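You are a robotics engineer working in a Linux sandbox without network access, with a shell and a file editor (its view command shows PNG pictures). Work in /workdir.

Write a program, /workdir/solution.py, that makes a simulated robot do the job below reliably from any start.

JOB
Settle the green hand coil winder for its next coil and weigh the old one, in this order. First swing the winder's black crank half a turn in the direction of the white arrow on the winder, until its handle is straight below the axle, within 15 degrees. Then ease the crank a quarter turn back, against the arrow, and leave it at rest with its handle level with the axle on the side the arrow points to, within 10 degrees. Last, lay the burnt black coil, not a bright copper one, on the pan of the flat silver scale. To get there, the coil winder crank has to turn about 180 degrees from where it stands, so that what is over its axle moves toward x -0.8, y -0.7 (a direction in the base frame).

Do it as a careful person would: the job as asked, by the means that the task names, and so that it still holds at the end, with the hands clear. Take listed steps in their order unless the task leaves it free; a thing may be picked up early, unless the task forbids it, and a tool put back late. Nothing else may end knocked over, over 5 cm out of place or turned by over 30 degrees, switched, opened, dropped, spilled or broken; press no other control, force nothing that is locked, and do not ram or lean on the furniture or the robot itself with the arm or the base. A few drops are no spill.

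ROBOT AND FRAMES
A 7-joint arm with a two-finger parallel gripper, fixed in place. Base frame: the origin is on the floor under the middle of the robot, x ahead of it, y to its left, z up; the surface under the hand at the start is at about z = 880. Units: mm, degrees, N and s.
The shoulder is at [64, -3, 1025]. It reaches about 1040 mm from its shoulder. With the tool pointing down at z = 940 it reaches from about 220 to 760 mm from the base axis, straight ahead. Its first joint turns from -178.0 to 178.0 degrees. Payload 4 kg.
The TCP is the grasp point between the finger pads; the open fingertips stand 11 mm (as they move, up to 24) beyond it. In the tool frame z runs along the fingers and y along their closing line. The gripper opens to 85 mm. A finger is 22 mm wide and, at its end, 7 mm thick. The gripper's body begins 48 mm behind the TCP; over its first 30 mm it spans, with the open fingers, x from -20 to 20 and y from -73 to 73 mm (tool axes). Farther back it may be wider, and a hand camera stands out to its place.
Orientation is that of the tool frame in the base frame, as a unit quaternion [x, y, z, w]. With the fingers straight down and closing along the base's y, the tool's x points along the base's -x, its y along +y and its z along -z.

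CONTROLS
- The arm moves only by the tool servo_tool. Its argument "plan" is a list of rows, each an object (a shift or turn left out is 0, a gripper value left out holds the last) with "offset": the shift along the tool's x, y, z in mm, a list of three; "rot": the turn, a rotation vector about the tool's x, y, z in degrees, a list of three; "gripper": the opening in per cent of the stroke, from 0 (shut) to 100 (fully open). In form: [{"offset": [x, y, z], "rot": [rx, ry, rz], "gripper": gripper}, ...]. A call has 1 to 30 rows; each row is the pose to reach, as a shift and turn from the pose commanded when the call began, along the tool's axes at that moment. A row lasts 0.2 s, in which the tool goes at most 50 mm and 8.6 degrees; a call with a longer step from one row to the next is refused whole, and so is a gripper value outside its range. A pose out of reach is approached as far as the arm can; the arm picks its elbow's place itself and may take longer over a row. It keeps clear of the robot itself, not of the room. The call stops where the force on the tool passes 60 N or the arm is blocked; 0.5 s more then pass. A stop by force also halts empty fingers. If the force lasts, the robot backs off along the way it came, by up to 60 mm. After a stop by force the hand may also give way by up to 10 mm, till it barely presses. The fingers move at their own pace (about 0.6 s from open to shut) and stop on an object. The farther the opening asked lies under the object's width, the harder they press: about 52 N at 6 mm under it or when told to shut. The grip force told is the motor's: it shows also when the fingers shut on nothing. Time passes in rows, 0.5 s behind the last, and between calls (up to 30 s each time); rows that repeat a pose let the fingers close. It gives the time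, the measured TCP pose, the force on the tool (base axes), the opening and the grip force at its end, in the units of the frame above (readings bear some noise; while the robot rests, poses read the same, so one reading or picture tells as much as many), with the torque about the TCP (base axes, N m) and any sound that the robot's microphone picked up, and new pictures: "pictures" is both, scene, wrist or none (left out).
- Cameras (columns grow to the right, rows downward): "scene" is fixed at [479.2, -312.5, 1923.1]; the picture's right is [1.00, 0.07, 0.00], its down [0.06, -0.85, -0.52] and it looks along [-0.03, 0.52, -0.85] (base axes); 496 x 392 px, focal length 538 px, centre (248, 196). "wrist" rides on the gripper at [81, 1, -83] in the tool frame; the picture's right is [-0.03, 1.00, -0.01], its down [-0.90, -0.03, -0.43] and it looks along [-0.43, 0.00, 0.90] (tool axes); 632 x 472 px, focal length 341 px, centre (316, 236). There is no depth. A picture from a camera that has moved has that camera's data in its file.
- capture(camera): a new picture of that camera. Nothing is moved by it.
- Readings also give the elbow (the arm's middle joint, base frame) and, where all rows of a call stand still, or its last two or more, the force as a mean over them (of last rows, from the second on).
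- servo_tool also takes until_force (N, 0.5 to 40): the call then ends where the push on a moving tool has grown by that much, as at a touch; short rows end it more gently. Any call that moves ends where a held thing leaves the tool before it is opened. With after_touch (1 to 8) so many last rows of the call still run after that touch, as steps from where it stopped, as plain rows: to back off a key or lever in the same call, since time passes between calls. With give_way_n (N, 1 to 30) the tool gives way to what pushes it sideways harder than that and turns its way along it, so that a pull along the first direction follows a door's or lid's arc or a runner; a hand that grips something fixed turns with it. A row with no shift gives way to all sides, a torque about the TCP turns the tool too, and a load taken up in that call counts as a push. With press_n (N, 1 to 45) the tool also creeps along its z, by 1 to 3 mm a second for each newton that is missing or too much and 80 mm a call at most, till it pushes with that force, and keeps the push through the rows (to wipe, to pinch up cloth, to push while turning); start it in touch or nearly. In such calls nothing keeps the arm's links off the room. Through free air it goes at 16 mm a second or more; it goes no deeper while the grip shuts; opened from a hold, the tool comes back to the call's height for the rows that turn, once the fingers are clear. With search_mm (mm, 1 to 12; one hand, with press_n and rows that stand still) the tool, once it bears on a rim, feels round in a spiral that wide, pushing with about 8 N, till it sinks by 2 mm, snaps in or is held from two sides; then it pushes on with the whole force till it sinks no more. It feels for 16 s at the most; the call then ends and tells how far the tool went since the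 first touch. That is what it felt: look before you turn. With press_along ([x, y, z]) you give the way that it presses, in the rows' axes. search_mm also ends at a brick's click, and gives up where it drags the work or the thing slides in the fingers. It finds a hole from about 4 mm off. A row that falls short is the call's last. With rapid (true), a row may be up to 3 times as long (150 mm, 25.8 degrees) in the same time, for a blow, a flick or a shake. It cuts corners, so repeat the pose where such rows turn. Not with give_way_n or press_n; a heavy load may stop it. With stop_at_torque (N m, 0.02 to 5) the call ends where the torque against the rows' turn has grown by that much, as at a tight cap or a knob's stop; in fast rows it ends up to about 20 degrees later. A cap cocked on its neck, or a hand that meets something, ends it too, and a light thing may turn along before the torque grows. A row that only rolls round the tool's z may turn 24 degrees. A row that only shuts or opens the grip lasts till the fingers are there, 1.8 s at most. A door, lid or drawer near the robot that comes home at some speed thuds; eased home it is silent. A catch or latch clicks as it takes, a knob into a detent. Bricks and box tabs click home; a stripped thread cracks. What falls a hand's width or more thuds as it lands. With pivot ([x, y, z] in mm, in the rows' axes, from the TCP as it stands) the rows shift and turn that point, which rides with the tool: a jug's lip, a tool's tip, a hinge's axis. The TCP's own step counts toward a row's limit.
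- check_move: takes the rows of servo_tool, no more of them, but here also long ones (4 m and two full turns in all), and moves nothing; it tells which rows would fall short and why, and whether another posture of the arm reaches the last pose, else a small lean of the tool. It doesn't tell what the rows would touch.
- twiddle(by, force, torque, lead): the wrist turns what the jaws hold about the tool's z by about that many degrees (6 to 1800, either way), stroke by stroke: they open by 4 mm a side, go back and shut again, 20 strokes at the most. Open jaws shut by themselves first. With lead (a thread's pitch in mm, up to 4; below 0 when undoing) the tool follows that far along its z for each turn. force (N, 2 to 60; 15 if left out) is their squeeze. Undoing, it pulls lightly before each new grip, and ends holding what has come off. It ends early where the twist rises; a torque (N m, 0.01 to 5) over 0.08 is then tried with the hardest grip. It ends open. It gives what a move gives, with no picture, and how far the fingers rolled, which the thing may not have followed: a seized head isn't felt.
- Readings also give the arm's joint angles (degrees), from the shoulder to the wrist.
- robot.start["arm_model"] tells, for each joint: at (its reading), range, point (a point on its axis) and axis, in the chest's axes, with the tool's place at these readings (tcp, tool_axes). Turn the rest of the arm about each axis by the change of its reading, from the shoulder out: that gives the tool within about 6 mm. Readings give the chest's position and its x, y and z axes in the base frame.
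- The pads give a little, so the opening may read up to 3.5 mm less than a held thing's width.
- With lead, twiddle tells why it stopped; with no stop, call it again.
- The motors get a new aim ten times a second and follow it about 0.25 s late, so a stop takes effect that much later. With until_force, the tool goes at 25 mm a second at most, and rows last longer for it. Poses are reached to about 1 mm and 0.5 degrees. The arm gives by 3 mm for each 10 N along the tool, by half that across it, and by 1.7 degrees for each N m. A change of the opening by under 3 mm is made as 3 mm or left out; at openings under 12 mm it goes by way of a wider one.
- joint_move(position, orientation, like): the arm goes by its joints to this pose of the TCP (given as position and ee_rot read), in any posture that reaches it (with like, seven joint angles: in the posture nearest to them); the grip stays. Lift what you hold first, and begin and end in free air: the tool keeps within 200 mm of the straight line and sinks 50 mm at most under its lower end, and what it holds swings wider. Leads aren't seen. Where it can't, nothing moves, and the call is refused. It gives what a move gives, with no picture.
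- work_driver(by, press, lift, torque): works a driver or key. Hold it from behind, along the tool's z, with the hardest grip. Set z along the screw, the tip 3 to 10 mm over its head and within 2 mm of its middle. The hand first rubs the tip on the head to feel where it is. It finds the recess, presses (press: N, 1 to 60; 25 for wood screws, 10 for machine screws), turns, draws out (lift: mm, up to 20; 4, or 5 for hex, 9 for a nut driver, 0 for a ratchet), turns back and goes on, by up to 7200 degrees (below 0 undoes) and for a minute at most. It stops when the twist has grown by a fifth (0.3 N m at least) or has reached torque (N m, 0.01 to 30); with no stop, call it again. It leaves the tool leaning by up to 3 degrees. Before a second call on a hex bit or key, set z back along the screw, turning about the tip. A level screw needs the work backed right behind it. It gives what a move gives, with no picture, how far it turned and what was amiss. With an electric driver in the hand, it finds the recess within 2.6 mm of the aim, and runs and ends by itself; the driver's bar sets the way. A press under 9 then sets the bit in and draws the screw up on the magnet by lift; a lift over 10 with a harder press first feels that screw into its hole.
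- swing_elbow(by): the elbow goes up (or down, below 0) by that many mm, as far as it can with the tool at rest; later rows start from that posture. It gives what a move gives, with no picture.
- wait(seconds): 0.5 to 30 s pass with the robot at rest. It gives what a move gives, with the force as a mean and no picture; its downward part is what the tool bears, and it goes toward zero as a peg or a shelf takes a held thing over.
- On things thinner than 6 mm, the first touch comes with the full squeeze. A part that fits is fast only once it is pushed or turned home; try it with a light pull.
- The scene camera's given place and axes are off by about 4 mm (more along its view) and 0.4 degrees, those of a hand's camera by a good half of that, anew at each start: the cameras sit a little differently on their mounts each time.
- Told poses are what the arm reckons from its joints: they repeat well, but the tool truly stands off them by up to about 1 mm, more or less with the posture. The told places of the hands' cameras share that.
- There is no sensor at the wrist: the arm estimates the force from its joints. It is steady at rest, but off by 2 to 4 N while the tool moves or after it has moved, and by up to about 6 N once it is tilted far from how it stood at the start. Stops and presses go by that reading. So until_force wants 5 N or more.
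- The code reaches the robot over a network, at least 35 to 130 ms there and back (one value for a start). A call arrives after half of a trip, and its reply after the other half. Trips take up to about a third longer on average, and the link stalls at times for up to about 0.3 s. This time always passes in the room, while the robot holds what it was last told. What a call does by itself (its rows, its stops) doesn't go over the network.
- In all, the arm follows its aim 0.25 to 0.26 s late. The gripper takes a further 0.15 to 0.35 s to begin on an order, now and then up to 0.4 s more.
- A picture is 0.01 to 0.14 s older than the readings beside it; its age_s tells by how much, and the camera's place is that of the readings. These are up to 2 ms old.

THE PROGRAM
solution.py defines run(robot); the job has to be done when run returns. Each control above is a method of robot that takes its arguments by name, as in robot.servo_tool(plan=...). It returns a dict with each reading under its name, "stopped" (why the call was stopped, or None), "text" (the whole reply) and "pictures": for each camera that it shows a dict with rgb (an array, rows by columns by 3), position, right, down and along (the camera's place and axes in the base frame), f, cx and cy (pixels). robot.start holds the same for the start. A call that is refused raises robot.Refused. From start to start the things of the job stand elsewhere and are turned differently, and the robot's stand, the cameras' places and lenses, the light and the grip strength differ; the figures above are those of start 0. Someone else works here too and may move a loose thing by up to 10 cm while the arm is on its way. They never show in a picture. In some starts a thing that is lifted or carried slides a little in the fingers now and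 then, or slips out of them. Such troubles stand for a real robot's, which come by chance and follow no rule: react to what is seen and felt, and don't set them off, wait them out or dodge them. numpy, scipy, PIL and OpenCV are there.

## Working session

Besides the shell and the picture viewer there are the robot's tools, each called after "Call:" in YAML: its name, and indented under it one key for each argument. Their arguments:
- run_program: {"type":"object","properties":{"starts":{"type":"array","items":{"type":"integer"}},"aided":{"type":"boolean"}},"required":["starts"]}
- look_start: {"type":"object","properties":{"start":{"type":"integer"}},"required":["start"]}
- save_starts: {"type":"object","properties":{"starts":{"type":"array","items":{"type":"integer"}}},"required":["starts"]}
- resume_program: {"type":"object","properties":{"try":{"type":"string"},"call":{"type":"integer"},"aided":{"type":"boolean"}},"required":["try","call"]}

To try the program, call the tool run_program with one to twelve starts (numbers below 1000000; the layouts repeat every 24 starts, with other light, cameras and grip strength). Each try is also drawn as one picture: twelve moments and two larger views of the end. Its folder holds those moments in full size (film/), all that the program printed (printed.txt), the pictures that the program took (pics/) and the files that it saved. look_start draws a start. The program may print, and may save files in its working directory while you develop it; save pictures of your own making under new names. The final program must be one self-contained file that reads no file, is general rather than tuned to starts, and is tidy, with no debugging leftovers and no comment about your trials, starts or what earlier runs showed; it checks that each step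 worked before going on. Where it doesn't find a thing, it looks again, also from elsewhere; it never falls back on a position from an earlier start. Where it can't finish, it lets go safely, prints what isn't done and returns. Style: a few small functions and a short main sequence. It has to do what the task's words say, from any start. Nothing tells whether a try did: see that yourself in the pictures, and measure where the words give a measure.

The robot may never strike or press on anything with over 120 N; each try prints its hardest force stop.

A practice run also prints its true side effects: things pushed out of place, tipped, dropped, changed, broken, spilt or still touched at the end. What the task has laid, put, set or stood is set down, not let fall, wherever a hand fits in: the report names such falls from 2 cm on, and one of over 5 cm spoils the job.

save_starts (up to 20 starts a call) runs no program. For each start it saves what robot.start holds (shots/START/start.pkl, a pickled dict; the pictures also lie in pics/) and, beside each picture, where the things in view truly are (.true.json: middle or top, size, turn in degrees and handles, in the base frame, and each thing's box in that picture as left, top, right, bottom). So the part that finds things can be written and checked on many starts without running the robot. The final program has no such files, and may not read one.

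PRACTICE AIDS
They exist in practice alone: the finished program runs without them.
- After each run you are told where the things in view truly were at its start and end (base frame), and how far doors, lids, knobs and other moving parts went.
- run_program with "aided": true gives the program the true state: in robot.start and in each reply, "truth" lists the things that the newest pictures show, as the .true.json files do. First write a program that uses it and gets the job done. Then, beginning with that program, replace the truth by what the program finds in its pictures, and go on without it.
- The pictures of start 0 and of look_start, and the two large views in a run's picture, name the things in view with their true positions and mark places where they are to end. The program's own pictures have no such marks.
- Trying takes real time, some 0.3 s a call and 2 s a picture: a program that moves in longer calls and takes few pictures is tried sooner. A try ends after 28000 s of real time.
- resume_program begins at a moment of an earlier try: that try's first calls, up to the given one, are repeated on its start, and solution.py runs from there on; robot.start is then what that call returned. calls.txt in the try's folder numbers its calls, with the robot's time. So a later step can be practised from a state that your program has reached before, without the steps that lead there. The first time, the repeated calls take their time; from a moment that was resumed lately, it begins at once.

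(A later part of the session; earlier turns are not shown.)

```bash
cd /workdir && cat src.py
```

```text
"""Sets the coil winder's crank and lays the black coil on the scale.

Lengths are in mm and angles in degrees. A pose is a pair (p, R) of position and rotation matrix.
The winder's frame has its origin on the axle under the arrow, x toward the crank and y against
the arrow. The crank's angle counts from straight up, in the arrow's direction.
"""
from contextlib import contextmanager
from itertools import product, takewhile

import cv2
import numpy as np
from numpy.linalg import norm
from scipy import ndimage, optimize
from scipy.spatial.transform import Rotation

X, Y, Z = np.eye(3)
DOWN = np.diag([1.0, -1.0, -1.0])

# The robot. The hand is a set of balls (x, y, z, radius) in the tool's frame.
SHOULDER = np.array([60.0, 0.0, 1025.0])
UPPER_ARM, FOREARM, WRIST_TO_TCP = 421.0, 314.3, 309.6
EYE = np.array([81.0, 0.0, -83.0])
MAST_HEAD = np.array([(-130, 100, 1490), (60, 270, 1600)])
HAND = np.array([(0, 0, -70, 36), (0, 0, -105, 43), (0, 0, -140, 46), (0, 0, -190, 42), (0, 0, -250, 42),
                 (86, 0, -92, 30), (55, 0, -120, 22), (-46, 0, -112, 22)]
                + [(x, side * y, z, r) for side in (1, -1) for x, y, z, r in
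                   [(0, 14, 12, 10), (0, 19, -10, 13), (0, 32, -38, 20), (0, 43, -70, 22), (55, 32, -148, 28)]])

# The winder and its bench, in the winder's frame.
ARROW = np.float32([(-4, 27.5), (4, 27.5), (4, -5.5), (13, -5.5), (0, -27.5), (-13, -5.5), (-4, -5.5)])
BENCH_Z, ARROW_Z, TRAVEL_Z = -170.0, 85.5, 180.0
CRANK_R, HANDLE_R, HANDLE_GRIP, HANDLE_END = 80.0, 11.0, 127.0, 150.0
BOXES = np.array([
    [(-200, -60, -170), (70, 300, -154)],    # base plate
    [(-40, -45, -170), (40, 42, 86)],        # head
    [(40, -92, -12), (152, 12, 12)],         # crank, set level
    [(-198, -12, -12), (-40, 12, 12)],       # axle
    [(-180, 220, -170), (-45, 260, -55)],    # reel's post and pin
    [(-125, 0, -30), (-115, 240, 50)],       # wire
    [(-1500, 497, -170), (1500, 600, 900)],  # wall
    [(-470, 385, 225), (200, 500, 900)],     # shelf
    [(600, -20, -170), (1200, 500, 900)],    # oven
])
DRUMS = np.array([(-120, 0, 0, 40, 67), (-120, 240, -70, 45, 59)])  # middle, half length, radius
ROUTES = [[], [(-120, 150), (60, 170)], [(40, 330)], [(-270, 390), (40, 370)]]  # ways past the reel
SURVEY = [(360, 90), (-300, 320), (-350, 30), (0, 200), (330, 350)]  # views of these cover the bench

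# The loose things.
COIL_R, WIRE_R = 55.0, 5.5
SCALE_SIZE, SCALE_H = (170, 220), 18.0
PAN, BUTTON = np.array([(0, 18, 0), (55, -86, 0)])  # from the middle of the scale's top
CUP_R, CUP_H = 45.0, 90.0
BRUSH_LENGTH, BRUSH_HEAD, TIP_TO_FERRULE = 220.0, (93, 48), 147.0
import builtins #DBG
def print(*a): #DBG
    with open('log.txt','a') as f: builtins.print(*a,file=f) #DBG


class Trouble(Exception):
    """A step can't go on as planned."""


# ---- Geometry ----

def turn(axis, degrees):
    return cv2.Rodrigues(np.radians(axis * degrees))[0]


def spin(R, S):
    """The rotation vector, in R's axes, that turns R into S."""
    return Rotation.from_matrix(R.T @ S).as_rotvec(degrees=True)


def unit(v):
    return v / norm(v, axis=-1, keepdims=True)


def bearing(v):
    return np.degrees(np.arctan2(v[1], v[0]))


def grid(xs, ys):
    x, y = np.meshgrid(xs, ys)
    return np.stack([x, y, 0 * x], -1).astype(float)


def between(start, end, step):
    """Poses in short steps along the straight way from one pose to another."""
    (p, R), (q, S) = start, end
    about = spin(R, S)
    n = int(max(norm(q - p) / step, norm(about) / 7)) + 1
    return [(p + t * (q - p), R @ turn(about, t)) for t in np.arange(1, n + 1) / n]


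def meeting_point(eyes, points):
    """Where the rays from the eyes through the points come closest."""
    across = [np.eye(3) - np.outer(d, d) for d in unit(np.subtract(points, eyes))]
    return np.linalg.solve(sum(across), sum(a @ eye for a, eye in zip(across, eyes)))


class Frame:
    """An upright frame; calling it with a point of its own gives that point in the base frame."""

    def __init__(self, origin, yaw):
        self.origin, self.yaw, self.R = origin, yaw, turn(Z, yaw)

    def __call__(self, *point):
        return self.origin + self.R @ point

    def local(self, points):
        return (points - self.origin) @ self.R


# ---- Seeing ----

BENCH = grid(np.arange(-720, 620, 2), np.arange(-170, 500, 2))
PATCH = grid(np.arange(-150, 151, 2), np.arange(-150, 151, 2))
PATCH_R = norm(PATCH, axis=-1)
ARROW_PATCH = grid(np.arange(-22, 23), np.arange(-33, 34))
ARROW_DEPTH = np.array([[cv2.pointPolygonTest(ARROW, (x, y), True) for x, y, _ in row] for row in ARROW_PATCH])


def on_plane(pic, pixels, z):
    """The points at height z that these pixels show."""
    uv = (pixels + 0.5 - [pic["cx"], pic["cy"]]) / pic["f"]
    rays = uv[:, :1] * pic["right"] + uv[:, 1:] * pic["down"] + pic["along"]
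    return pic["position"] + rays * (z - pic["position"][2]) / np.minimum(rays[:, 2:], -1e-3)


def colours(pic, points, mode="constant"):
    """The colours seen at points in space; beyond the picture NaN, or those of its "nearest" edge."""
    rays = points - pic["position"]
    zoom = pic["f"] / np.maximum(rays @ pic["along"], 1e-3)
    at = [pic["cy"] - 0.5 + zoom * (rays @ pic["down"]), pic["cx"] - 0.5 + zoom * (rays @ pic["right"])]
    return np.stack([ndimage.map_coordinates(pic["rgb"][..., c], at, float, order=1, mode=mode, cval=np.nan)
                     for c in range(3)], -1)


def brightness(pic, point, radius):
    return np.median(np.nan_to_num(colours(pic, point + PATCH[PATCH_R < radius]))) + 1


def standardised(values):
    values = values.ravel() - values.mean()
    return values / (norm(values) + 1e-9)


def bright_blobs(pic, z):
    """The area, middle and direction of each bright blob, taken to lie at height z."""
    red = cv2.GaussianBlur(pic["rgb"][..., 0], (0, 0), 0.7)
    for level in range(80, 240, 20):
        for outline in cv2.findContours(np.uint8(red > level), cv2.RETR_LIST, cv2.CHAIN_APPROX_NONE)[0]:
            if 15 < cv2.contourArea(outline) < 15000:
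                m = cv2.moments(np.float32(on_plane(pic, outline[:, 0], z)[:, :2]))
                middle = np.array([m["m10"], m["m01"]]) / max(m["m00"], 1)
                yield m["m00"], middle, bearing([m["mu20"] - m["mu02"], 2 * m["mu11"]]) / 2


def find_arrow(pic, z=880 - BENCH_Z + ARROW_Z):
    """The frame of the white arrow on green, taken to lie at height z, or None."""
    def seen(x, y, yaw, size):
        return colours(pic, [x, y, z] + size * ARROW_PATCH @ turn(Z, yaw).T, "nearest")

    def on_green(guess):
        red, green, _ = np.median(seen(*guess)[ARROW_DEPTH < -4], axis=0)
        return green > 1.12 * red

    def misfit(guess):
        blur = 0.5 + norm([*guess[:2], z] - pic["position"]) / pic["f"]
        return standardised(seen(*guess)[..., 0]) - standardised(np.tanh(ARROW_DEPTH / blur))

    guesses = [(*middle, way + side, 1) for area, middle, way in bright_blobs(pic, z)
               for side in (90, -90) if 250 < area < 1100]
    best = min(filter(on_green, guesses), key=lambda guess: norm(misfit(guess)), default=None)
    if best is None:
        return None
    fit = optimize.least_squares(misfit, best, x_scale=[1, 1, 2, 0.03], max_nfev=30)
    print('ARROW %.3f'%fit.cost) #DBG
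    return Frame(np.array([*fit.x[:2], z]), fit.x[2]) if fit.cost < 0.1 else None


def handle_contrast(pic, axis, end, gap):
    """How much darker the picture is just inside than outside the outline of a handle that ends here."""
    sight = end - pic["position"]
    side = unit(np.cross(axis, sight))
    back = np.cross(side, axis) * -np.sign(sight @ axis)
    spine = end - np.outer(np.linspace(8, 65, 12), axis)
    arc = np.radians(np.linspace(-45, 45, 12))
    edges = np.array([spine + HANDLE_R * side, spine - HANDLE_R * side,
                      end + HANDLE_R * (np.outer(np.cos(arc), back) + np.outer(np.sin(arc), side))])
    outward = np.array([side, -side, axis])[:, None]
    green = colours(pic, np.array([edges + k * gap * outward for k in (1, 0.6, 0.3, -0.3, -0.6, -1)]))[..., 1]
    return np.nan_to_num((green[:3].mean(0) - green[3:].mean(0)) / (green[0] + green[-1] + 20)).mean()


def crank_angle(pics, winder):
    """The crank's angle, from the outline of its black handle."""
    def misfit(end, gap):
        return -np.mean([handle_contrast(pic, winder.R @ X, winder(*end), gap) for pic in pics])

    end = min((turn(X, a) @ [HANDLE_END, 0, CRANK_R] for a in range(0, 360, 3)), key=lambda e: misfit(e, 8))
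    for gap in (6, 3):
        simplex = end + 2 * np.array([0 * X, X, Y, Z])
        end = optimize.minimize(misfit, end, (gap,), "Nelder-Mead", options={"initial_simplex": simplex, "xatol": 0.1}).x
    print('HANDLE',end.round(1),'ang %.1f'%bearing([end[2], -end[1]]),'%.3f'%-misfit(end,3)) #DBG
    return (bearing([end[2], -end[1]]) + 90) % 360 - 90


def from_above(pic, winder, height):
    """A picture redrawn on a plane over the bench: its points, their brightness, and how far
    their tint lies from the wood's (about 0) toward grey (over 1) or copper (far below 0)."""
    points = winder(0, 0, BENCH_Z + height) + BENCH @ winder.R.T
    red, green, blue = np.moveaxis(colours(pic, points), -1, 0)
    tint = (red - blue) / (red + blue + 20)
    wood = np.percentile(np.append(tint[red > 110], 0.15), 65)
    tint[green > 1.2 * red + 3] = np.nan
    return points, np.nan_to_num(green), np.nan_to_num((wood - 0.04 - tint) / 0.06, nan=0.5)


def best_fit(points, feature, shapes, alone=1):
    """Where which shape encloses a feature best: (contrast, point, the shape's key).
    A shape is given as the depth inside its outline, on PATCH; `alone` weighs the feature outside it."""
    fits = []
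    for key, depth in shapes.items():
        inside, outside = (np.clip(side * depth, 0, 1) * (side * depth < 10) for side in (1, -1))
        kernel = inside / inside.sum() - alone * outside / outside.sum()
        contrast = cv2.filter2D(np.float32(np.clip(feature, 0, 1)), -1, kernel)
        fits.append((contrast.max(), points.reshape(-1, 3)[contrast.argmax()], key))
    return max(fits, key=lambda fit: fit[0])


def rectangles(size):
    return {yaw: (np.divide(size, 2) - abs(PATCH @ turn(Z, yaw))[..., :2]).min(-1) for yaw in range(-90, 90, 3)}


def find_coil(pic, winder, least=0.4):
    """The frame of the black coil, which lies on the bench or on something flat, or None."""
    def fit(height):
        points, light, grey = from_above(pic, winder, height + WIRE_R)
        around = ndimage.grey_closing(light, 11)
        black = 2 * (around - light) / (around + 10) * (grey > -2.5)
        return best_fit(points, black, {"ring": WIRE_R - abs(PATCH_R - COIL_R)})

    contrast, middle, _ = max(map(fit, (0, SCALE_H / 2, SCALE_H)), key=lambda found: found[0])
    print('COIL %.2f'%contrast,winder.local(middle).round()) #DBG
    return Frame(middle, 0) if contrast > least else None


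def find_pan(pic, winder, least=0.55):
    """The frame of the scale's pan, which lies away from the dark button, or None."""
    points, _, grey = from_above(pic, winder, SCALE_H)
    contrast, middle, yaw = best_fit(points, grey, rectangles(SCALE_SIZE))
    scale = min((Frame(middle, winder.yaw + yaw + flip) for flip in (0, 180)),
                key=lambda s: min(0.8, brightness(pic, s(*BUTTON), 10) / brightness(pic, s(*BUTTON), 22)))
    print('SCALE %.2f'%contrast,winder.local(scale(*PAN)).round(),round(scale.yaw-winder.yaw)) #DBG
    return Frame(scale(*PAN), scale.yaw) if contrast > least else None


def find_cup(pic, winder, least=0.25):
    """The frame of the tin cup's rim, or None."""
    points, _, grey = from_above(pic, winder, CUP_H)
    contrast, middle, _ = best_fit(points, ndimage.grey_opening(grey, 9), {"disc": CUP_R - PATCH_R}, alone=2)
    print('CUP %.2f'%contrast,winder.local(middle).round()) #DBG
    return Frame(middle, 0) if contrast > least else None


def find_brush(pic, winder, least=0.55):
    """The frame of the tip of the brush's handle, with x away from the dark bristles, or None."""
    points, light, grey = from_above(pic, winder, 12)
    dark = (light > 0) & (light < 0.3 * np.percentile(light, 95))
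    contrast, middle, yaw = best_fit(points, np.maximum(grey, dark), rectangles(BRUSH_HEAD), alone=2)
    head = min((Frame(middle, winder.yaw + yaw + flip) for flip in (0, 180)),
               key=lambda h: brightness(pic, h(-28, 0, 0), 12))
    print('BRUSH %.2f'%contrast,winder.local(head(173,0,0)).round(),round(head.yaw)) #DBG
    return Frame(head(BRUSH_LENGTH - BRUSH_HEAD[0] / 2, 0, -4), head.yaw) if contrast > least else None


# ---- Reach and clearance ----

def posture(p, R):
    """Joint angles that reach a pose with the elbow up."""
    wrist = p - WRIST_TO_TCP * R @ Z - SHOULDER
    span = norm(wrist)
    bend = np.arccos(np.clip((span ** 2 - UPPER_ARM ** 2 - FOREARM ** 2) / (2 * UPPER_ARM * FOREARM), -1, 1))
    lean = np.arccos(wrist[2] / span) - np.arctan2(FOREARM * np.sin(bend), UPPER_ARM + FOREARM * np.cos(bend))
    lean, bend = np.degrees([lean, bend])
    m = (turn(Z, bearing(wrist)) @ turn(Y, lean + bend)).T @ R
    return np.array([bearing(wrist), lean, 0, bend,
                     -bearing(m[:, 2]), np.degrees(np.arccos(np.clip(m[2, 2], -1, 1))), bearing(m[2])])


def links(q):
    """The upper arm, the elbow and the forearm at these joint angles, as balls."""
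    out = turn(Z, q[0])
    elbow = SHOULDER + UPPER_ARM * out @ turn(Y, q[1]) @ Z
    wrist = elbow + FOREARM * out @ turn(Y, q[1] + q[3]) @ Z
    return np.vstack([np.linspace([*SHOULDER, 50], [*elbow, 50], 9), [*elbow + 30 * out @ Y, 50],
                      [*elbow - 30 * out @ Y, 50], np.linspace([*elbow, 48], [*wrist, 40], 9)])


def slack(p, R):
    """About how many degrees a pose is from a joint's limit, a singular posture or the robot's own mast."""
    q = posture(p, R)
    arm = links(q)[:, :3]
    off_axis = norm((arm[-1] - SHOULDER)[:2])
    off_mast = norm(arm - np.clip(arm, *MAST_HEAD), axis=1).min()
    return min(q[3] - 10, 145 - q[3], 175 - abs(q[4]), 117 - q[5], q[5] - 5, 175 - abs(q[6]),
               off_axis / 5 - 15, off_mast / 3 - 16)


def first_in_reach(poses):
    """The first of the poses that the arm takes with ease, else the least strained."""
    tried = []
    for pose in poses:
        tried.append((slack(*pose), pose))
        if tried[-1][0] >= 5:
            break
    return max(tried, key=lambda item: item[0])[1]


def eased(p, R):
    """The pose with the tool pitched by as little as it takes to be in reach."""
    hinge = turn(Z, bearing(p - SHOULDER)) @ -Y
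    return first_in_reach((p, turn(hinge, pitch) @ R) for pitch in sorted(range(-40, 61, 2), key=abs))


def way_down(winder, p, R):
    """Poses that lead from the travelling height, in front of the shelf, down to a pose."""
    x, y, _ = winder.local(p)
    out = (p - SHOULDER) * [1, 1, 0]
    top = winder(x, y, TRAVEL_Z) - unit(out) * max(0, y - 250, norm(out) - 720)
    half_way = (p + winder(x, y, TRAVEL_Z + 30)) / 2 - unit(out) * max(0, norm(out) - 850)
< truncated lines 334-450 >
..., (p - 15 * Z, R), step=3, until_force=7)
        print('TOUCH %.1f'%(self.p[2]-p[2])) #DBG

    def unwind(self, p, R):
        """Takes a pose with the wrist unrolled and, if there is a way, with the elbow up."""
        roll = self.reply["joint angles"][6]
        self.follow(*[(self.p, self.R @ turn(Z, roll * part)) for part in (0.5, 1)])
        for _ in range(2):
            try:
                return self.note(self.robot.joint_move(position=p.tolist(), like=posture(p, R).tolist(),
                                                       orientation=Rotation.from_matrix(R).as_quat().tolist()))
            except self.robot.Refused:
                print('REFUSED') #DBG
                self.follow((p, R))

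    def jaws(self, opening):
        self.opening = opening
        self.note(self.robot.servo_tool(plan=[{"gripper": min(100, opening / 0.85)}]))

    def slipped(self):
        return "left the tool" in str(self.reply["stopped"])

    def holds(self):
        return self.reply["grip_width"] > self.opening + 2 and not self.slipped()

    def picture(self, camera="wrist"):
        return self.robot.capture(camera=camera)["pictures"][camera]

    def look(self, p, R):
        self.travel(p, R)
        return self.picture()


@contextmanager
def attempt(arm, winder):
    """However an attempt goes, it ends with any load set down and the open hand raised."""
    try:
        yield
    except Trouble as trouble:
        print(f"Attempt broken off: {trouble}.")
    finally:
        if arm.holds():
            arm.touch_down(winder(*winder.local(arm.p)[:2], BENCH_Z + 20), arm.R)
            arm.jaws(arm.reply["grip_width"] + 18)
        arm.follow(*way_down(winder, arm.p, arm.R)[::-1], step=25)
        arm.jaws(85)


# ---- The crank ----

def crank_views(winder):
    """Two poses from which the hand's camera sees both the arrow and the handle."""
    def view(x, lean, roll):
        return winder(*turn(X, roll) @ [x, -8, 90] + ARROW_Z * Z), winder.R @ turn(X, roll) @ turn(Y, lean) @ DOWN

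    rolls = range(0, 31, 5)
    return [first_in_reach(view(x, lean, roll) for x, lean in ((30, -25), (42, -14), (50, -6)) for roll in rolls),
            first_in_reach(view(110, 0, roll) for roll in reversed(rolls))]


def glances(arm):
    """Pictures of the bench: those at hand, then new ones with the arm elsewhere."""
    yield from arm.robot.start["pictures"].values()
    for way in (0, -45, 45):
        arm.unwind(*eased(turn(Z, way) @ [420, 0, 1300], turn(Z, way) @ DOWN))
        yield from map(arm.picture, ("scene", "wrist"))


def locate_winder(arm):
    """The winder's frame, from a first sight of its arrow and two close views of it."""
    for rough in filter(None, map(find_arrow, glances(arm))):
        views = crank_views(Frame(rough(0, 0, -ARROW_Z), rough.yaw))
        arm.unwind(*views[0])
        pics = [arm.look(*view) for view in views]
        arrows = [find_arrow(pic) for pic in pics]
        if all(arrows):
            middle = meeting_point([pic["position"] for pic in pics], [arrow.origin for arrow in arrows])
            print('WINDER',(middle - ARROW_Z * Z).round(1).tolist(),bearing(sum(arrow.R @ X for arrow in arrows))) #DBG
            return Frame(middle - ARROW_Z * Z, bearing(sum(arrow.R @ X for arrow in arrows)))
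    raise Trouble("the winder is nowhere to be seen")


def handle_pose(winder, angle, roll, lean):
    return winder(*turn(X, angle) @ [HANDLE_GRIP, 0, CRANK_R]), winder.R @ turn(X, roll) @ turn(Y, lean) @ DOWN


def way_to_handle(winder, angle):
    """Poses that lead from above to where the fingers stand astride the handle."""
    def way(roll, lean):
        p, R = handle_pose(winder, angle, roll, lean)
        near = p - 45 * R @ Z
        return [(winder(*winder.local(near)[:2], 140), R), (near, R), (p, R)]

    return max((way(roll, lean) for roll in (0, 10, 20, 30) for lean in (10, 0)),
               key=lambda poses: min(12, *(slack(*pose) for pose in poses)))


def plan_stroke(winder, begin, end):
    """The least strained arc on which the hand turns with the handle from one angle to another."""
    strokes = [[handle_pose(winder, a, roll + a - (begin + end) / 2, lean) for a in np.linspace(begin, end, 12)]
               for roll in range(-30, 41, 5) for lean in (15, 30)]
    return max(strokes, key=lambda poses: min(slack(*pose) for pose in poses))


def swing(arm, winder, begin, end):
    """Turns the crank by its handle, taking a new grip for each short stroke."""
    stops = np.linspace(begin, end, int(abs(end - begin) / 50) + 2)
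    over, *down = way_to_handle(winder, begin)
    arm.travel(*over)
    arm.jaws(45)
    arm.go(*down)
    for first, *arc in (plan_stroke(winder, a, b) for a, b in zip(stops, stops[1:])):
        arm.go(first)
        arm.jaws(2 * HANDLE_R - 3)
        stuck = not arm.follow(*arc) and not arm.slipped()
        arm.jaws(45)
        if stuck:
            break
    _, y, z = winder.local(arm.p)
    arm.go(*way_to_handle(winder, bearing([z, -y]))[::-1])


def set_crank(arm, winder, goal):
    """Turns the crank till it is seen to rest at an angle."""
    for tries_left in reversed(range(5)):
        angle = crank_angle([arm.look(*view) for view in crank_views(winder)[::-1]], winder)
        if abs(angle - goal) < 6:
            return
        if tries_left:
            with attempt(arm, winder):
                swing(arm, winder, angle, goal)
    raise Trouble("the crank doesn't come to rest where it should")


# ---- The coil ----

def view_of(winder, spot):
    """A pose from which the hand's camera looks down on a spot, as steeply as there is room for."""
    def view(slant):
        sight = turn(Z, bearing(spot - SHOULDER)) @ DOWN @ turn(Y, slant)
        R = sight @ turn(Y, 19)
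        return spot + sight @ Z * 480 / sight[2, 2] - R @ EYE, R

    return max(map(view, sorted(range(-30, 65, 5), key=abs)), key=lambda pose: min(40, Space(winder).room(pose)))


def search(arm, winder, name, find, first):
    """Looks over the bench, from a first spot on, till a thing shows well; gives it and the picture."""
    for spot in [first] + [winder(x, y, BENCH_Z) for x, y in SURVEY]:
        for _ in range(3):
            pic = arm.look(*view_of(winder, spot))
            thing = find(pic, winder)
            if thing is None:
                break
            if norm(thing.origin - spot) < 70:
                return thing, pic
            spot = thing.origin
    raise Trouble(f"the {name} is nowhere to be seen")


def coil_close_up(arm, winder, coil):
    """Makes sure from close by, where the fingers hide a part of it, that the coil is still there."""
    seen = find_coil(arm.picture(), winder, least=0.2)
    if seen is None or norm((seen.origin - coil)[:2]) > 20:
        raise Trouble("the coil has moved")
    return seen.origin


def carry(arm, space, p, R):
    """Brings a load close over a pose; where the way is barred, takes it back."""
    way = space.way_across((arm.p, arm.R), (p + 40 * Z, R))
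    if not arm.follow(*way, step=45):
        if arm.holds():
            arm.follow(*way[np.argmin([norm(q - arm.p) for q, _ in way])::-1])
        raise Trouble("the load didn't get to its place")


def on_bench(point, way, tilt, aside=0):
    """The pose with the fingertips on the bench beside a point, and the hand tilted to reach along a way."""
    R = turn(Z, way) @ DOWN @ turn(Y, tilt)
    return point - R @ [-min(8, tilt / 4), aside, 19], R


def coil_grips(coil, variety):
    """Poses with the jaws astride the coil's wall, and their awkwardness, blurred by `variety`."""
    for yaw, tilt, side in product(range(-120, 121, 10), range(0, 61, 6), (1, -1)):
        awkwardness = abs(tilt - 15) / 6 + abs(yaw) / 30 + np.random.uniform(0, variety)
        yield on_bench(coil, bearing(coil - SHOULDER) + yaw, tilt, side * COIL_R), awkwardness


def pick_up(arm, winder, coil, way):
    """Pinches the coil's wall; gives the coil's middle as it is held."""
    arm.jaws(32)
    arm.come_over(way)
    seen = coil_close_up(arm, winder, coil)
    p, R = way[-1]
    arm.touch_down(p + seen - coil, R)
    arm.jaws(0)
    if not arm.holds():
        raise Trouble("the fingers missed the coil")
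    return np.array([*coil_close_up(arm, winder, seen)[:2], seen[2]])


def bring_to_pan(arm, space, coil, pan):
    """Brings the held coil level over the middle of the pan, following the scale if it has been moved."""
    ahead = (bearing(pan.origin - SHOULDER) - bearing(arm.R @ X) + 180) % 360 - 180
    turns = {yaw: turn(Z, ahead + yaw) for yaw in range(-120, 121, 10)}
    way = space.best_way(((pan(0, 0, WIRE_R) + T @ (arm.p - coil), T @ arm.R), abs(yaw) / 30 + abs(ahead + yaw) / 60)
                         for yaw, T in turns.items())
    if way is None:
        raise Trouble("the pan is out of reach")
    carry(arm, space.loaded(arm, [coil + COIL_R * turn(Z, a) @ X for a in range(0, 360, 15)], 8), *way[-1])
    seen = find_pan(arm.picture(), space.winder, least=0.3) or pan
    shift = seen(*-PAN) - pan(*-PAN)
    if 12 < norm(shift) < 130:
        print('SHIFT',shift.round()) #DBG
        arm.go((arm.p + shift, arm.R))


def nearer_place(space, coil, farthest):
    """The place nearest to the robot to which the coil can slide without meeting anything."""
    def merit(place):
        return 10 * min(30, *space.gaps(np.linspace(coil, place, 12)[3:]) - COIL_R) - norm(place - SHOULDER)

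    return max((coil + length * turn(Z, bearing(SHOULDER - coil) + way) @ X
                for length in range(80, farthest + 1, 20) for way in range(-80, 81, 5)), key=merit)


def drag(arm, space, tip, goal):
    """Slides a tip that stands in the coil over the bench; the hand rises about it on the way."""
    shift = (goal - tip) * [1, 1, 0]
    shift += 35 * unit(shift)
    rises = {part: turn(np.cross(shift, Z), part / 10) for part in np.linspace(0, 1, 24)}
    track = [(tip + part * shift + T @ (arm.p - tip), T @ arm.R) for part, T in rises.items()]
    print('DRAG',space.winder.local(goal).round(),[round(space.room(t)) for t in track[::3]]) #DBG
    arm.follow(*takewhile(lambda pose: space.room(pose) > 10, track))


def hook_nearer(arm, space, coil):
    """Draws the coil nearer with the shut fingertips; tells whether it lay within their reach."""
    goal = nearer_place(space, coil, 180)
    tip = coil + 28 * unit(goal - coil)
    way = space.best_way((on_bench(tip, bearing(coil - SHOULDER) + yaw, tilt), tilt / 20)
                         for yaw in range(-50, 51, 10) for tilt in range(20, 63, 3))
    if way:
        with attempt(arm, space.winder):
            arm.jaws(0)
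            arm.come_over(way)
            coil_close_up(arm, space.winder, coil)
            arm.touch_down(*way[-1])
            arm.go((arm.p + 2 * Z, arm.R))
            drag(arm, space, arm.p + arm.R @ [-11, 0, 24], goal)
    return way is not None


def take_brush(arm, space, brush):
    """Grips the brush by its ferrule, lightly, with the hand nearly in line with the handle."""
    way = space.best_way((on_bench(brush(4 - TIP_TO_FERRULE, 0, -3), brush.yaw, tilt), -tilt / 4)
                         for tilt in range(2, 59, 4))
    if way is None:
        raise Trouble("the brush is out of reach")
    arm.jaws(70)
    arm.come_over(way)
    arm.touch_down(*way[-1])
    arm.jaws(47)
    if not arm.holds():
        raise Trouble("the fingers missed the brush")
    if arm.reply["grasp_force"] < 10:
        arm.jaws(0)


def rake_poses(arm, brush, tip, way):
    """Poses that set the held brush's tip on a point, slanting down along a way, and their awkwardness."""
    for yaw, pitch, roll in product(range(-40, 41, 10), range(30, 51, 5), range(-150, 151, 15)):
        T = turn(Z, way + yaw) @ turn(Y, pitch) @ turn(X, roll) @ brush.R.T
        yield (tip + T @ (arm.p - brush.origin), T @ arm.R), abs(yaw) / 20 + abs(roll) / 60 - pitch / 2


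def rake_nearer(arm, space, coil):
    """Rakes a coil that is beyond the fingers' reach nearer with the brush, and puts the brush back."""
    winder, raked = space.winder, False
    home = brush = search(arm, winder, "brush", find_brush, winder(*SURVEY[2], BENCH_Z))[0]
    taken = [(home(-x, 0, 0), 25) for x in np.linspace(0, BRUSH_LENGTH, 6)]
    goal = nearer_place(Space(winder, [*space.posts, *taken]), coil, 240)
    tip = coil + 10 * unit(goal - coil) - 2 * WIRE_R * Z
    for _ in range(5):
        with attempt(arm, winder):
            take_brush(arm, space, brush)
            back = home(*brush.local(arm.p)), home.R @ brush.R.T @ arm.R
            laden = space.loaded(arm, [brush(-x, 0, 0) for x in np.linspace(0, BRUSH_LENGTH, 12)], 12)
            way = None if raked else space.above(0).best_way(rake_poses(arm, brush, tip, bearing(coil - goal)))
            if way:
                carry(arm, laden, *way[-1])
                arm.follow(way[-1], step=3, until_force=7)
                arm.picture() #DBG
                drag(arm, space, tip, goal)
                arm.picture() #DBG
                raked = True
            carry(arm, laden, *back)
        brush = search(arm, winder, "brush", find_brush, home.origin)[0]
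        if raked and all(norm(brush(-x, 0, 0) - home(-x, 0, 0)) < 35 for x in (0, BRUSH_LENGTH)):
            return
    raise Trouble("the brush isn't back in its place" if raked else "the coil is out of reach")


def weigh_coil(arm, winder):
    """Moves the black coil till it is seen to lie on the middle of the pan."""
    pan, coil = (Frame(winder(x, y, BENCH_Z), 0) for x, y in SURVEY[:2])
    for tries in range(12):
        pan, _ = search(arm, winder, "scale", find_pan, pan.origin)
        coil, pic = search(arm, winder, "black coil", find_coil, coil.origin)
        if norm(pan.local(coil.origin)[:2]) < 10:
            print('DONE', pan.local(coil.origin).round(1)) #DBG
            return
        cup = find_cup(pic, winder)
        space = Space(winder, [(cup.origin, CUP_R)] if cup else [])
        way = space.best_way(coil_grips(coil.origin, 3 * tries))
        if way:
            with attempt(arm, winder):
                bring_to_pan(arm, space, pick_up(arm, winder, coil.origin, way), pan)
                coil = pan
        elif not hook_nearer(arm, space, coil.origin):
            rake_nearer(arm, space, coil.origin)
    raise Trouble("the coil doesn't come to lie on the pan")


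def run(robot):
    arm = Arm(robot)
    steps = [("swing the crank half a turn", set_crank, 180),
             ("ease the crank a quarter turn back", set_crank, 90),
             ("lay the black coil on the scale", weigh_coil),
             ("see that the crank is still level", set_crank, 90)]
    try:
        winder = locate_winder(arm)
        while steps:
            _, step, *goal = steps[0]
            step(arm, winder, *goal)
            steps.pop(0)
    except (Trouble, robot.Refused) as trouble:
        print(f"Stopped: {trouble}. Not done: {'; '.join(step[0] for step in steps)}.")
```

```bash
cd /workdir && cat mk.sh mkf.sh mkx.sh ed.py sm.py lg.py; ls runs | tail -20
```

```text
cd /workdir; cp src.py solution.py; python3 -c "import solution"
cd /workdir; grep -v '#DBG' src.py > solution.py; python3 -c "import solution"
cd /workdir; cat src.py $1 > solution.py
grep WINDER runs/$2/log.txt | sed -E 's/WINDER (\[.*\]) (.*)/WO,WY=\1,\2/' >> solution.py; python3 -c "import solution"
import re
def sub(f,a,b,n=1):
    s=open(f).read(); assert a in s,(f,a); open(f,'w').write(s.replace(a,b,n))
def subf(f,name,new):
    s=open(f).read()
    i=s.index('\ndef %s('%name)+1; j=re.search(r'\n\n\n|\Z',s[i:]).start()+i
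    open(f,'w').write(s[:i]+new.strip('\n')+(s[j:] if j<len(s) else '\n'))
import sys,glob,re
for d in sorted(glob.glob('/workdir/runs/'+sys.argv[1]+'*'),key=lambda d:int(d.split('start')[-1])):
    o=[]
    for l in open(d+'/log.txt'):
        if l.startswith('t '):
            if 'left the tool' in l: o.append('LOST')
            elif 'stopped' in l and 'as much as was asked' not in l: o.append('STOP:'+l.split('stopped')[1][:50])
        elif l.startswith('   err'):
            if 'leant' in l: o.append('LEANT')
            if 'out of reach' in l: o.append('SHORT:'+re.search(r'\(row[^;]*',l)[0])
        elif l.startswith('HANDLE'): o.append('H'+l.split('ang ')[1].split()[0])
        elif l.startswith(('COIL','SCALE','CUP','BRUSH')): o.append({'CO':'c','SC':'s','CU':'u','BR':'b'}[l[:2]]+l.split()[1].lstrip('0'))
        elif l.startswith('WAY'): o.append('W%d/%s/%s'%(min(eval(re.search(r'\[.*\]',l)[0])),l.split()[-3],l.split()[-1]))
        elif l.startswith('TOUCH'): o.append('T'+l.split()[1])
        elif not l.startswith(('WINDER','ACROSS','TRUE','ARROW')): o.append(re.sub(' +',' ',l.strip())[:90])
    print(d.split('start')[-1]+':',' '.join(o))
import sys,re,numpy as np
from vis import wf
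np.set_printoptions(precision=0,suppress=True,linewidth=200)
d=sys.argv[1];s=int(d.rstrip('/').split('start')[-1]);P,W=wf(s)
t0=float(sys.argv[2]) if len(sys.argv)>2 else 0;t1=float(sys.argv[3]) if len(sys.argv)>3 else 1e9
t=0
f=lambda v:' '.join('%.0f'%x for x in v)
for l in open(d+'/log.txt'):
    m=re.match(r't (\S+) p (\[.*?\]) q (\[.*?\]) F (\[.*?\]) M (\[.*?\]) g (\S+) (\S+) (.*)',l)
    if m:
        t=float(m[1]);p=(np.array(eval(m[2]))-P)@W
        if t0<=t<=t1: print('\n%.0f p'%t,f(p[:2]),'%.1f'%p[2],'|q',f(eval(m[3])),'|F',f(np.array(eval(m[4]))@W),'|M',' '.join('%.1f'%x for x in np.array(eval(m[5]))@W),'|g',m[6],m[7],'' if m[8]=='None' else m[8],end='')
    elif t0<=t<=t1: print(' '+l.strip().split('[')[0]+''.join(re.findall(r'\(row [^)]*\)[^)]*\)?',l))[:110] if l.startswith('   err') else '\n'+l.strip()[:150],end='')
print()
024_start4
025_start4
026_start100
026_start28
026_start33
026_start34
026_start38
026_start46
027_start46
028_start46
029_start100
029_start124
029_start28
029_start46
030_start100
030_start124
030_start148
030_start172
030_start196
030_start46
```

```bash
cd /workdir && sed -n 325,455p src.py
```

```text
def way_down(winder, p, R):
    """Poses that lead from the travelling height, in front of the shelf, down to a pose."""
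    x, y, _ = winder.local(p)
    out = (p - SHOULDER) * [1, 1, 0]
    top = winder(x, y, TRAVEL_Z) - unit(out) * max(0, y - 250, norm(out) - 720)
    half_way = (p + winder(x, y, TRAVEL_Z + 30)) / 2 - unit(out) * max(0, norm(out) - 850)
    return [eased(top, R), eased(half_way, R), (p + 30 * Z, R), (p, R)]


class Space:
    """The room that the fixtures and some posts (top, radius) leave to the arm and its hand."""

    def __init__(self, winder, posts=(), hand=HAND):
        self.winder, self.posts, self.hand = winder, posts, hand

    def loaded(self, arm, points, radius):
        """The same with a load in the hand, which now has balls at these points."""
        load = np.c_[(np.array(points) - arm.p) @ arm.R, [radius] * len(points)]
        return Space(self.winder, self.posts, np.vstack([self.hand, load]))

    def above(self, height):
        """The same without all that is below a height over the bench."""
        return Space(self.winder, [*self.posts, (self.winder(0, 0, BENCH_Z + height), np.inf)], self.hand)

    def gaps(self, points):
        """How far each point is from the nearest obstacle."""
        local = self.winder.local(points)[:, None]
        d = local - DRUMS[:, :3]
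        boxes = norm(local - np.clip(local, BOXES[:, 0], BOXES[:, 1]), axis=-1)
        drums = np.hypot((abs(d[..., 0]) - DRUMS[:, 3]).clip(0), (norm(d[..., 1:], axis=-1) - DRUMS[:, 4]).clip(0))
        posts = [np.hypot((points - top)[:, 2].clip(0), (norm((points - top)[:, :2], axis=1) - radius).clip(0))
                 for top, radius in self.posts]
        return np.min([*boxes.T, *drums.T, *posts], axis=0)

    def room(self, *poses):
        """The least clearance in these poses; a degree of slack counts as 4 mm."""
        def clearance(p, R):
            balls = np.vstack([np.c_[p + self.hand[:, :3] @ R.T, self.hand[:, 3]], links(posture(p, R))])
            return min(*self.gaps(balls[:, :3]) - balls[:, 3], 4 * slack(p, R))

        return min(clearance(*pose) for pose in poses)

    def best_way(self, ends):
        """Of (pose, awkwardness) pairs, the way down to the handiest pose that leaves the arm room, or None."""
        def merit(poses, awkwardness):
            return min(25, self.room(*poses)) - awkwardness

        likely = sorted(ends, key=lambda end: -merit(end[:1], end[1]))[:40]
        way, _ = max(((way_down(self.winder, *pose), cost) for pose, cost in likely), key=lambda item: merit(*item))
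        print('WAY room',[round(self.room(w)) for w in way],'tilt %.0f'%np.degrees(np.arccos(-way[-1][1][2,2])),'yaw %.0f'%((bearing(way[-1][1][:,1])+270-bearing(way[-1][0]-SHOULDER))%360-180)) #DBG
        return way if self.room(*way) > 13 else None

    def way_across(self, start, end):
        """Of the routes from one pose to another, the one on which a load rides lowest over the bench."""
        def lowest(p, R):
            tried = []
            for lift in range(0, 320, 20):
                lack = max(0, 28 - self.above(SCALE_H).room(eased(np.array([*p[:2], end[0][2] + lift]), R)))
                tried.append((40 + lift + 100 * lack, end[0][2] + lift))
                if lack == 0:
                    break
            return min(tried)

        def route(corners):
            stops = [(p, DOWN) for p in (start[0], *(self.winder(x, y, BENCH_Z) for x, y in corners), end[0])]
            places = [start[0]] + [p for leg in zip(stops, stops[1:]) for p, _ in between(*leg, 25)]
            turns = [start[1] @ turn(spin(start[1], end[1]), t) for t in np.linspace(0, 1, len(places))]
            costs, heights = zip(*map(lowest, places, turns))
            heights = ndimage.maximum_filter(heights, 3)
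            print('ACROSS',round(sum(costs)),[round(z-self.winder.origin[2]-BENCH_Z) for z in heights]) #DBG
            return sum(costs), [eased(np.array([*p[:2], z]), R) for p, z, R in zip(places, heights, turns)]

        return min(map(route, ROUTES), key=lambda item: item[0])[1] + [end]


# ---- Moving ----

class Arm:
    """The robot, with its pose (p, R) and the opening that the jaws were last told to take."""

    def __init__(self, robot):
        self.robot, self.opening = robot, 85
        self.note(robot.start)

    def note(self, reply):
        self.reply = reply
        self.p, self.R = np.array(reply["position"]), Rotation.from_quat(reply["ee_rot"]).as_matrix()
        print('t',reply['t'],'p',reply['position'],'q',reply['joint angles'],'F',reply['force'],'M',reply['moment'],'g',reply['grip_width'],reply['grasp_force'],reply['stopped']); [print('NOTE',l) for l in reply['text'].splitlines() if 'leant' in l or 'heard' in l or 'sound' in l] #DBG

    def follow(self, *poses, step=35, **options):
        """Goes through the poses on straight lines; tells whether it got to the end."""
        rows = [row for leg in zip([(self.p, self.R), *poses], poses) for row in between(*leg, step)]
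        for batch in (rows[i:i + 30] for i in range(0, len(rows), 30)):
            plan = [{"offset": ((p - self.p) @ self.R).tolist(), "rot": spin(self.R, R).tolist()} for p, R in batch]
            self.note(self.robot.servo_tool(plan=plan, **options))
            p, R = batch[-1]
            print('   err %.1f %.1f'%(norm(p-self.p),norm(spin(self.R,R))),posture(p,R).round(), self.reply['text'].replace('\n',' ') if norm(p-self.p)>8 and not self.reply['stopped'] else '') #DBG
            if self.reply["stopped"] or norm(p - self.p) > 12 or norm(spin(self.R, R)) > 5:
                return False
        return True

    def go(self, *poses, step=25):
        if not self.follow(*poses, step=step):
            raise Trouble("the arm was held up on its way")

    def travel(self, p, R):
        """Goes to a pose through free air, pitching the hand to stay in reach, or else by the joints."""
        if not self.follow(*[eased(*pose) for pose in between((self.p, self.R), (p, R), 35)[:-1]], (p, R)):
            if self.reply["stopped"]:
                raise Trouble("the arm met something")
            print('UNWIND') #DBG
            self.unwind(p, R)
            self.go((p, R))

    def come_over(self, way):
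        """Follows a way down, with the elbow high, as far as its last pose but one."""
        self.travel(*way[0])
        self.note(self.robot.swing_elbow(by=150))
        self.go(*way[1:-1])

    def touch_down(self, p, R):
        """Lowers the hand through a pose till it meets something."""
        self.follow((p + 22 * Z, R), (p - 15 * Z, R), step=3, until_force=7)
        print('TOUCH %.1f'%(self.p[2]-p[2])) #DBG

    def unwind(self, p, R):
        """Takes a pose with the wrist unrolled and, if there is a way, with the elbow up."""
        roll = self.reply["joint angles"][6]
        self.follow(*[(self.p, self.R @ turn(Z, roll * part)) for part in (0.5, 1)])
```

```bash
cd /workdir && python3 sm.py 030; python3 lg.py runs/030_start196 100 160 | cut -c1-220
```

```text
46: H-0.3 H-178.9 H-178.9 H91.5 s.86 c.68 c.70 u.67 W7/60/-13 W25/59/-30 c.52 T-1.2 DRAG [-285. 258. -164.] [27, 38, 49, 58, 65, 62, 54, 47] s.88 c.73 c.73 u.68 W26/18/6 c.59 T0.2 c.48 W32/18/-5 s.55 T24.3 s.88 c.83 DONE [-0.8 -0.9 -3.5] H91.2
100: H-0.9 H179.0 H179.3 H88.8 s.83 c.77 c.75 u.63 W-40/12/-3 W-40/20/-50 b.91 b.77 W45/58/-58 T-5.1 W25/72/123 Attempt broken off: the load didn't get to its place. T-0.6 b.75 W30/54/-61 T-5.5 W12/77/140 T0.2 b.76 W78/58/-55 T-4.8 W26/72/123 Attempt broken off: the load didn't get to its place. T-0.1 b.76 W76/58/-55 T-5.0 W24/72/123 DRAG [-289. 210. -164.] [25, 34, 44, 37, 27, 16, 0, -13] T-0.2 b.81 s.84 c.79 c.79 u.57 W20/60/-23 c.45 T-2.0 c.38 W34/60/26 s.36 T20.1 s.84 c.84 DONE [-0.5 4.4 -3.5] SHORT:(row 5: joint 6, 7 at its end (1 is at the shoulder) UNWIND H89.1
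124: H0.2 H176.8 H176.8 H90.6 s.79 c.78 c.77 u.35 W-40/12/-3 W-40/20/-50 b.91 b.70 W58/58/-58 T-1.6 W24/72/123 LOST NOTE heard: thud Attempt broken off: the load didn't get to its place. b.90 W121/58/-50 T-1.9 W23/72/123 LOST Attempt broken off: the load didn't get to its place. b.91 W118/58/-50 T-1.3 W24/72/123 LOST Attempt broken off: the load didn't get to its place. b.88 W117/58/-51 T-1.8 W24/72/123 LOST Attempt broken off: the load didn't get to its place. b.90 W107/58/-47 T-1.3 W24/72/123 LOST Attempt broken off: the load didn't get to its place. b.82 Stopped: the coil is out of reach. Not done: lay the black coil on the scale; see that the
148: H-0.8 H-179.6 H-179.9 H90.5 s.82 c.77 c.77 u.47 W-40/12/-3 W-40/20/-50 b.85 b.85 W42/58/-58 T-4.8 W27/72/123 Attempt broken off: the load didn't get to its place. T-0.3 b.85 W42/58/-58 T-4.7 W26/72/123 Attempt broken off: the load didn't get to its place. T-0.5 b.84 W43/58/-58 T-4.8 W27/72/123 Attempt broken off: the load didn't get to its place. T-0.2 b.88 W49/58/-58 T-4.8 W27/72/123 Attempt broken off: the load didn't get to its place. T-0.6 b.86 W84/58/-55 T-5.1 W25/72/123 DRAG [-295. 220. -164.] [24, 31, 39, 30, 22, 11, 0, -14] T-0.7 b.87 s.83 c.78 c.78 u.48 W-8/60/-13 W26/62/-31 c.55 T-2.1 DRAG [-288. 124. -164.] [26, 37, 47, 58, 56, 51, 45, 32] s.83 c.79 c.78 u.51 W41/24/-14 c.58 T11.2 Attempt broken off: the fingers missed the coil. s.83 c.78 u.52 W25/30/-24 c.60 T12.6 Attempt broken off: the fingers missed the coil. s.84 c.77 u.49 W34/24/-4 c.57 T4.4 c.54 W46/24/-6 s.54 T27.3 s.83 c.84 DONE [3.1 1.8 5.5] H90.5
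172: H-0.3 H177.1 H177.4 H90.1 s.84 c.76 c.77 u.47 W-40/12/-3 W-40/20/-50 b.87 b.87 W49/58/-58 T-3.9 W22/72/123 Attempt broken off: the load didn't get to its place. T0.7 b.86 W49/58/-58 T-3.6 W22/72/123 Attempt broken off: the load didn't get to its place. T1.1 b.85 W50/58/-58 T-3.6 W24/72/123 DRAG [-285. 212. -164.] [24, 33, 43, 36, 26, 15, -1, -13] T0.9 b.84 s.84 c.80 c.78 u.42 W20/60/-23 c.54 T-0.5 c.38 W29/60/25 s.29 T20.1 s.85 c.86 DONE [-0.8 2.4 5.5] SHORT:(row 5: joint 6, 7 at its end (1 is at the shoulder) UNWIND H90.9
196: H-0.6 H-178.7 H-179.0 H90.9 s.83 c.76 c.76 u.46 W-40/12/-3 W-40/20/-50 b.90 b.90 W50/58/-58 T-4.1 W26/72/123 Attempt broken off: the load didn't get to its place. T0.8 b.89 W52/58/-58 T-4.1 W26/72/123 Attempt broken off: the load didn't get to its place. T1.1 b.92 W49/58/-58 T-4.0 W27/72/123 Attempt broken off: the load didn't get to its place. T0.9 b.89 W49/58/-58 T-4.1 W27/72/123 Attempt broken off: the load didn't get to its place. T0.7 b.90 W49/58/-58 T-3.8 W26/72/123 Attempt broken off: the load didn't get to its place. T0.6 b.90 Stopped: the coil is out of reach. Not done: lay the black coil on the scale; see that the

104 p -183 130 193.7 |q 24 39 -43 38 36 67 -13 |F -2 1 2 |M -0.1 -0.1 -0.2 |g 85.2 0.0  err 2.6 0.3 
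COIL 0.76 [-442.  388. -164.]
107 p -254 130 201.5 |q 26 39 -44 45 41 51 -17 |F -2 1 1 |M 0.0 -0.1 -0.4 |g 85.2 0.1  err 1.5 0.3 
COIL 0.76 [-444.  388. -164.]
CUP 0.46 [-528.  142.  -80.]
WAY room [38, 41, -40, -40] tilt 12 yaw -3
WAY room [48, 36, -40, -40] tilt 20 yaw -50
110 p -267 -51 196.4 |q 41 38 -44 28 35 91 -9 |F -1 1 1 |M -0.1 -0.2 -0.0 |g 85.2 0.1  err 1.6 0.2 
BRUSH 0.90 [-368.  120. -158.] 0
112 p -266 9 201.9 |q 41 42 -42 21 36 88 -7 |F -2 1 1 |M 0.1 -0.3 -0.1 |g 85.2 0.1  err 1.4 0.3 
BRUSH 0.90 [-368.  122. -158.] 0
WAY room [50, 105, 146, 136] tilt 58 yaw -58
115 p -267 7 203.2 |q 41 41 -42 22 36 87 -8 |F -1 1 1 |M -0.0 0.1 -0.1 |g 70.5 0.0 
118 p -347 -64 179.5 |q 76 51 -14 22 69 93 -70 |F -1 1 1 |M -0.2 0.2 -0.1 |g 69.9 0.1  err 0.2 0.2 
118 p -347 -64 180.0 |q 76 50 -14 22 69 93 -71 |F -2 -0 2 |M -0.3 0.1 -0.3 |g 70.5 0.1 
122 p -384 -36 -118.6 |q 72 64 -13 49 74 73 -106 |F -0 1 1 |M -0.4 0.4 -0.1 |g 70.5 0.1  err 0.5 0.3 
125 p -383 -35 -152.8 |q 73 66 -11 51 75 71 -110 |F -0 2 3 |M -0.3 0.3 -0.1 |g 70.5 0.0 stopped in row 15: the force on the tool changed by as much as was asked; the commanded pose now lies on the row's line, as far alon
TOUCH -4.1
127 p -383 -35 -150.1 |q 73 66 -11 51 75 71 -110 |F 1 2 4 |M -0.1 0.1 -0.3 |g 51.3 29.9 
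WAY room [77, 67, 33, 26] tilt 72 yaw 123
ACROSS 640 [110, 110, 110, 110, 110, 110, 110, 110, 110, 110, 130, 130, 150, 150]
ACROSS 6677 [110, 110, 110, 110, 110, 190, 230, 250, 290, 290, 290, 290, 290, 290, 310, 310, 310, 310, 290, 290, 290, 290, 290, 290, 290, 290, 290, 29
ACROSS 8522 [110, 110, 110, 110, 110, 170, 190, 230, 250, 270, 290, 290, 290, 290, 290, 290, 290, 290, 290, 270, 250, 250, 250, 230, 230, 250, 250, 29
ACROSS 98950 [110, 110, 110, 110, 110, 110, 110, 110, 110, 110, 130, 130, 130, 170, 230, 230, 230, 110, 150, 190, 270, 270, 270, 210, 210, 210, 210, 2
135 p -360 266 -88.5 |q 51 78 -11 22 83 40 37 |F -3 -0 -2 |M 0.0 0.3 -0.6 |g 51.3 29.8  err 27.7 1.5 
142 p -383 -34 -40.5 |q 73 59 -12 46 71 75 -99 |F -0 1 1 |M -0.2 0.2 -0.3 |g 51.3 30.2  err 20.4 0.9 
Attempt broken off: the load didn't get to its place.
148 p -384 -33 -128.6 |q 73 64 -11 52 74 70 -110 |F -0 2 2 |M -0.5 0.2 0.0 |g 51.3 30.1  err 0.2 0.3 
151 p -384 -34 -149.8 |q 73 66 -10 52 75 70 -111 |F -0 1 4 |M -0.7 0.1 -0.1 |g 51.3 30.1 stopped in row 11: the force on the tool changed by as much as was asked; the commanded pose now lies on the row's line, as far alo
TOUCH 0.8
152 p -384 -34 -149.8 |q 73 66 -10 52 75 70 -111 |F -0 1 3 |M -0.7 0.2 -0.1 |g 69.3 0.1 
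156 p -346 -62 178.5 |q 75 49 -13 27 68 90 -73 |F -0 1 2 |M -0.2 0.1 -0.0 |g 69.3 0.0  err 1.2 0.3 
157 p -346 -62 179.0 |q 75 49 -13 27 68 90 -73 |F -0 1 3 |M -0.2 0.2 -0.1 |g 85.2 0.1 
160 p -267 11 203.6 |q 41 42 -40 20 35 88 -7 |F -2 0 1 |M 0.1 -0.3 -0.3 |g 85.2 0.1  err 0.5 0.2 
BRUSH 0.89 [-368.  124. -158.] 0
WAY room [52, 104, 145, 135] tilt 58 yaw -58
```

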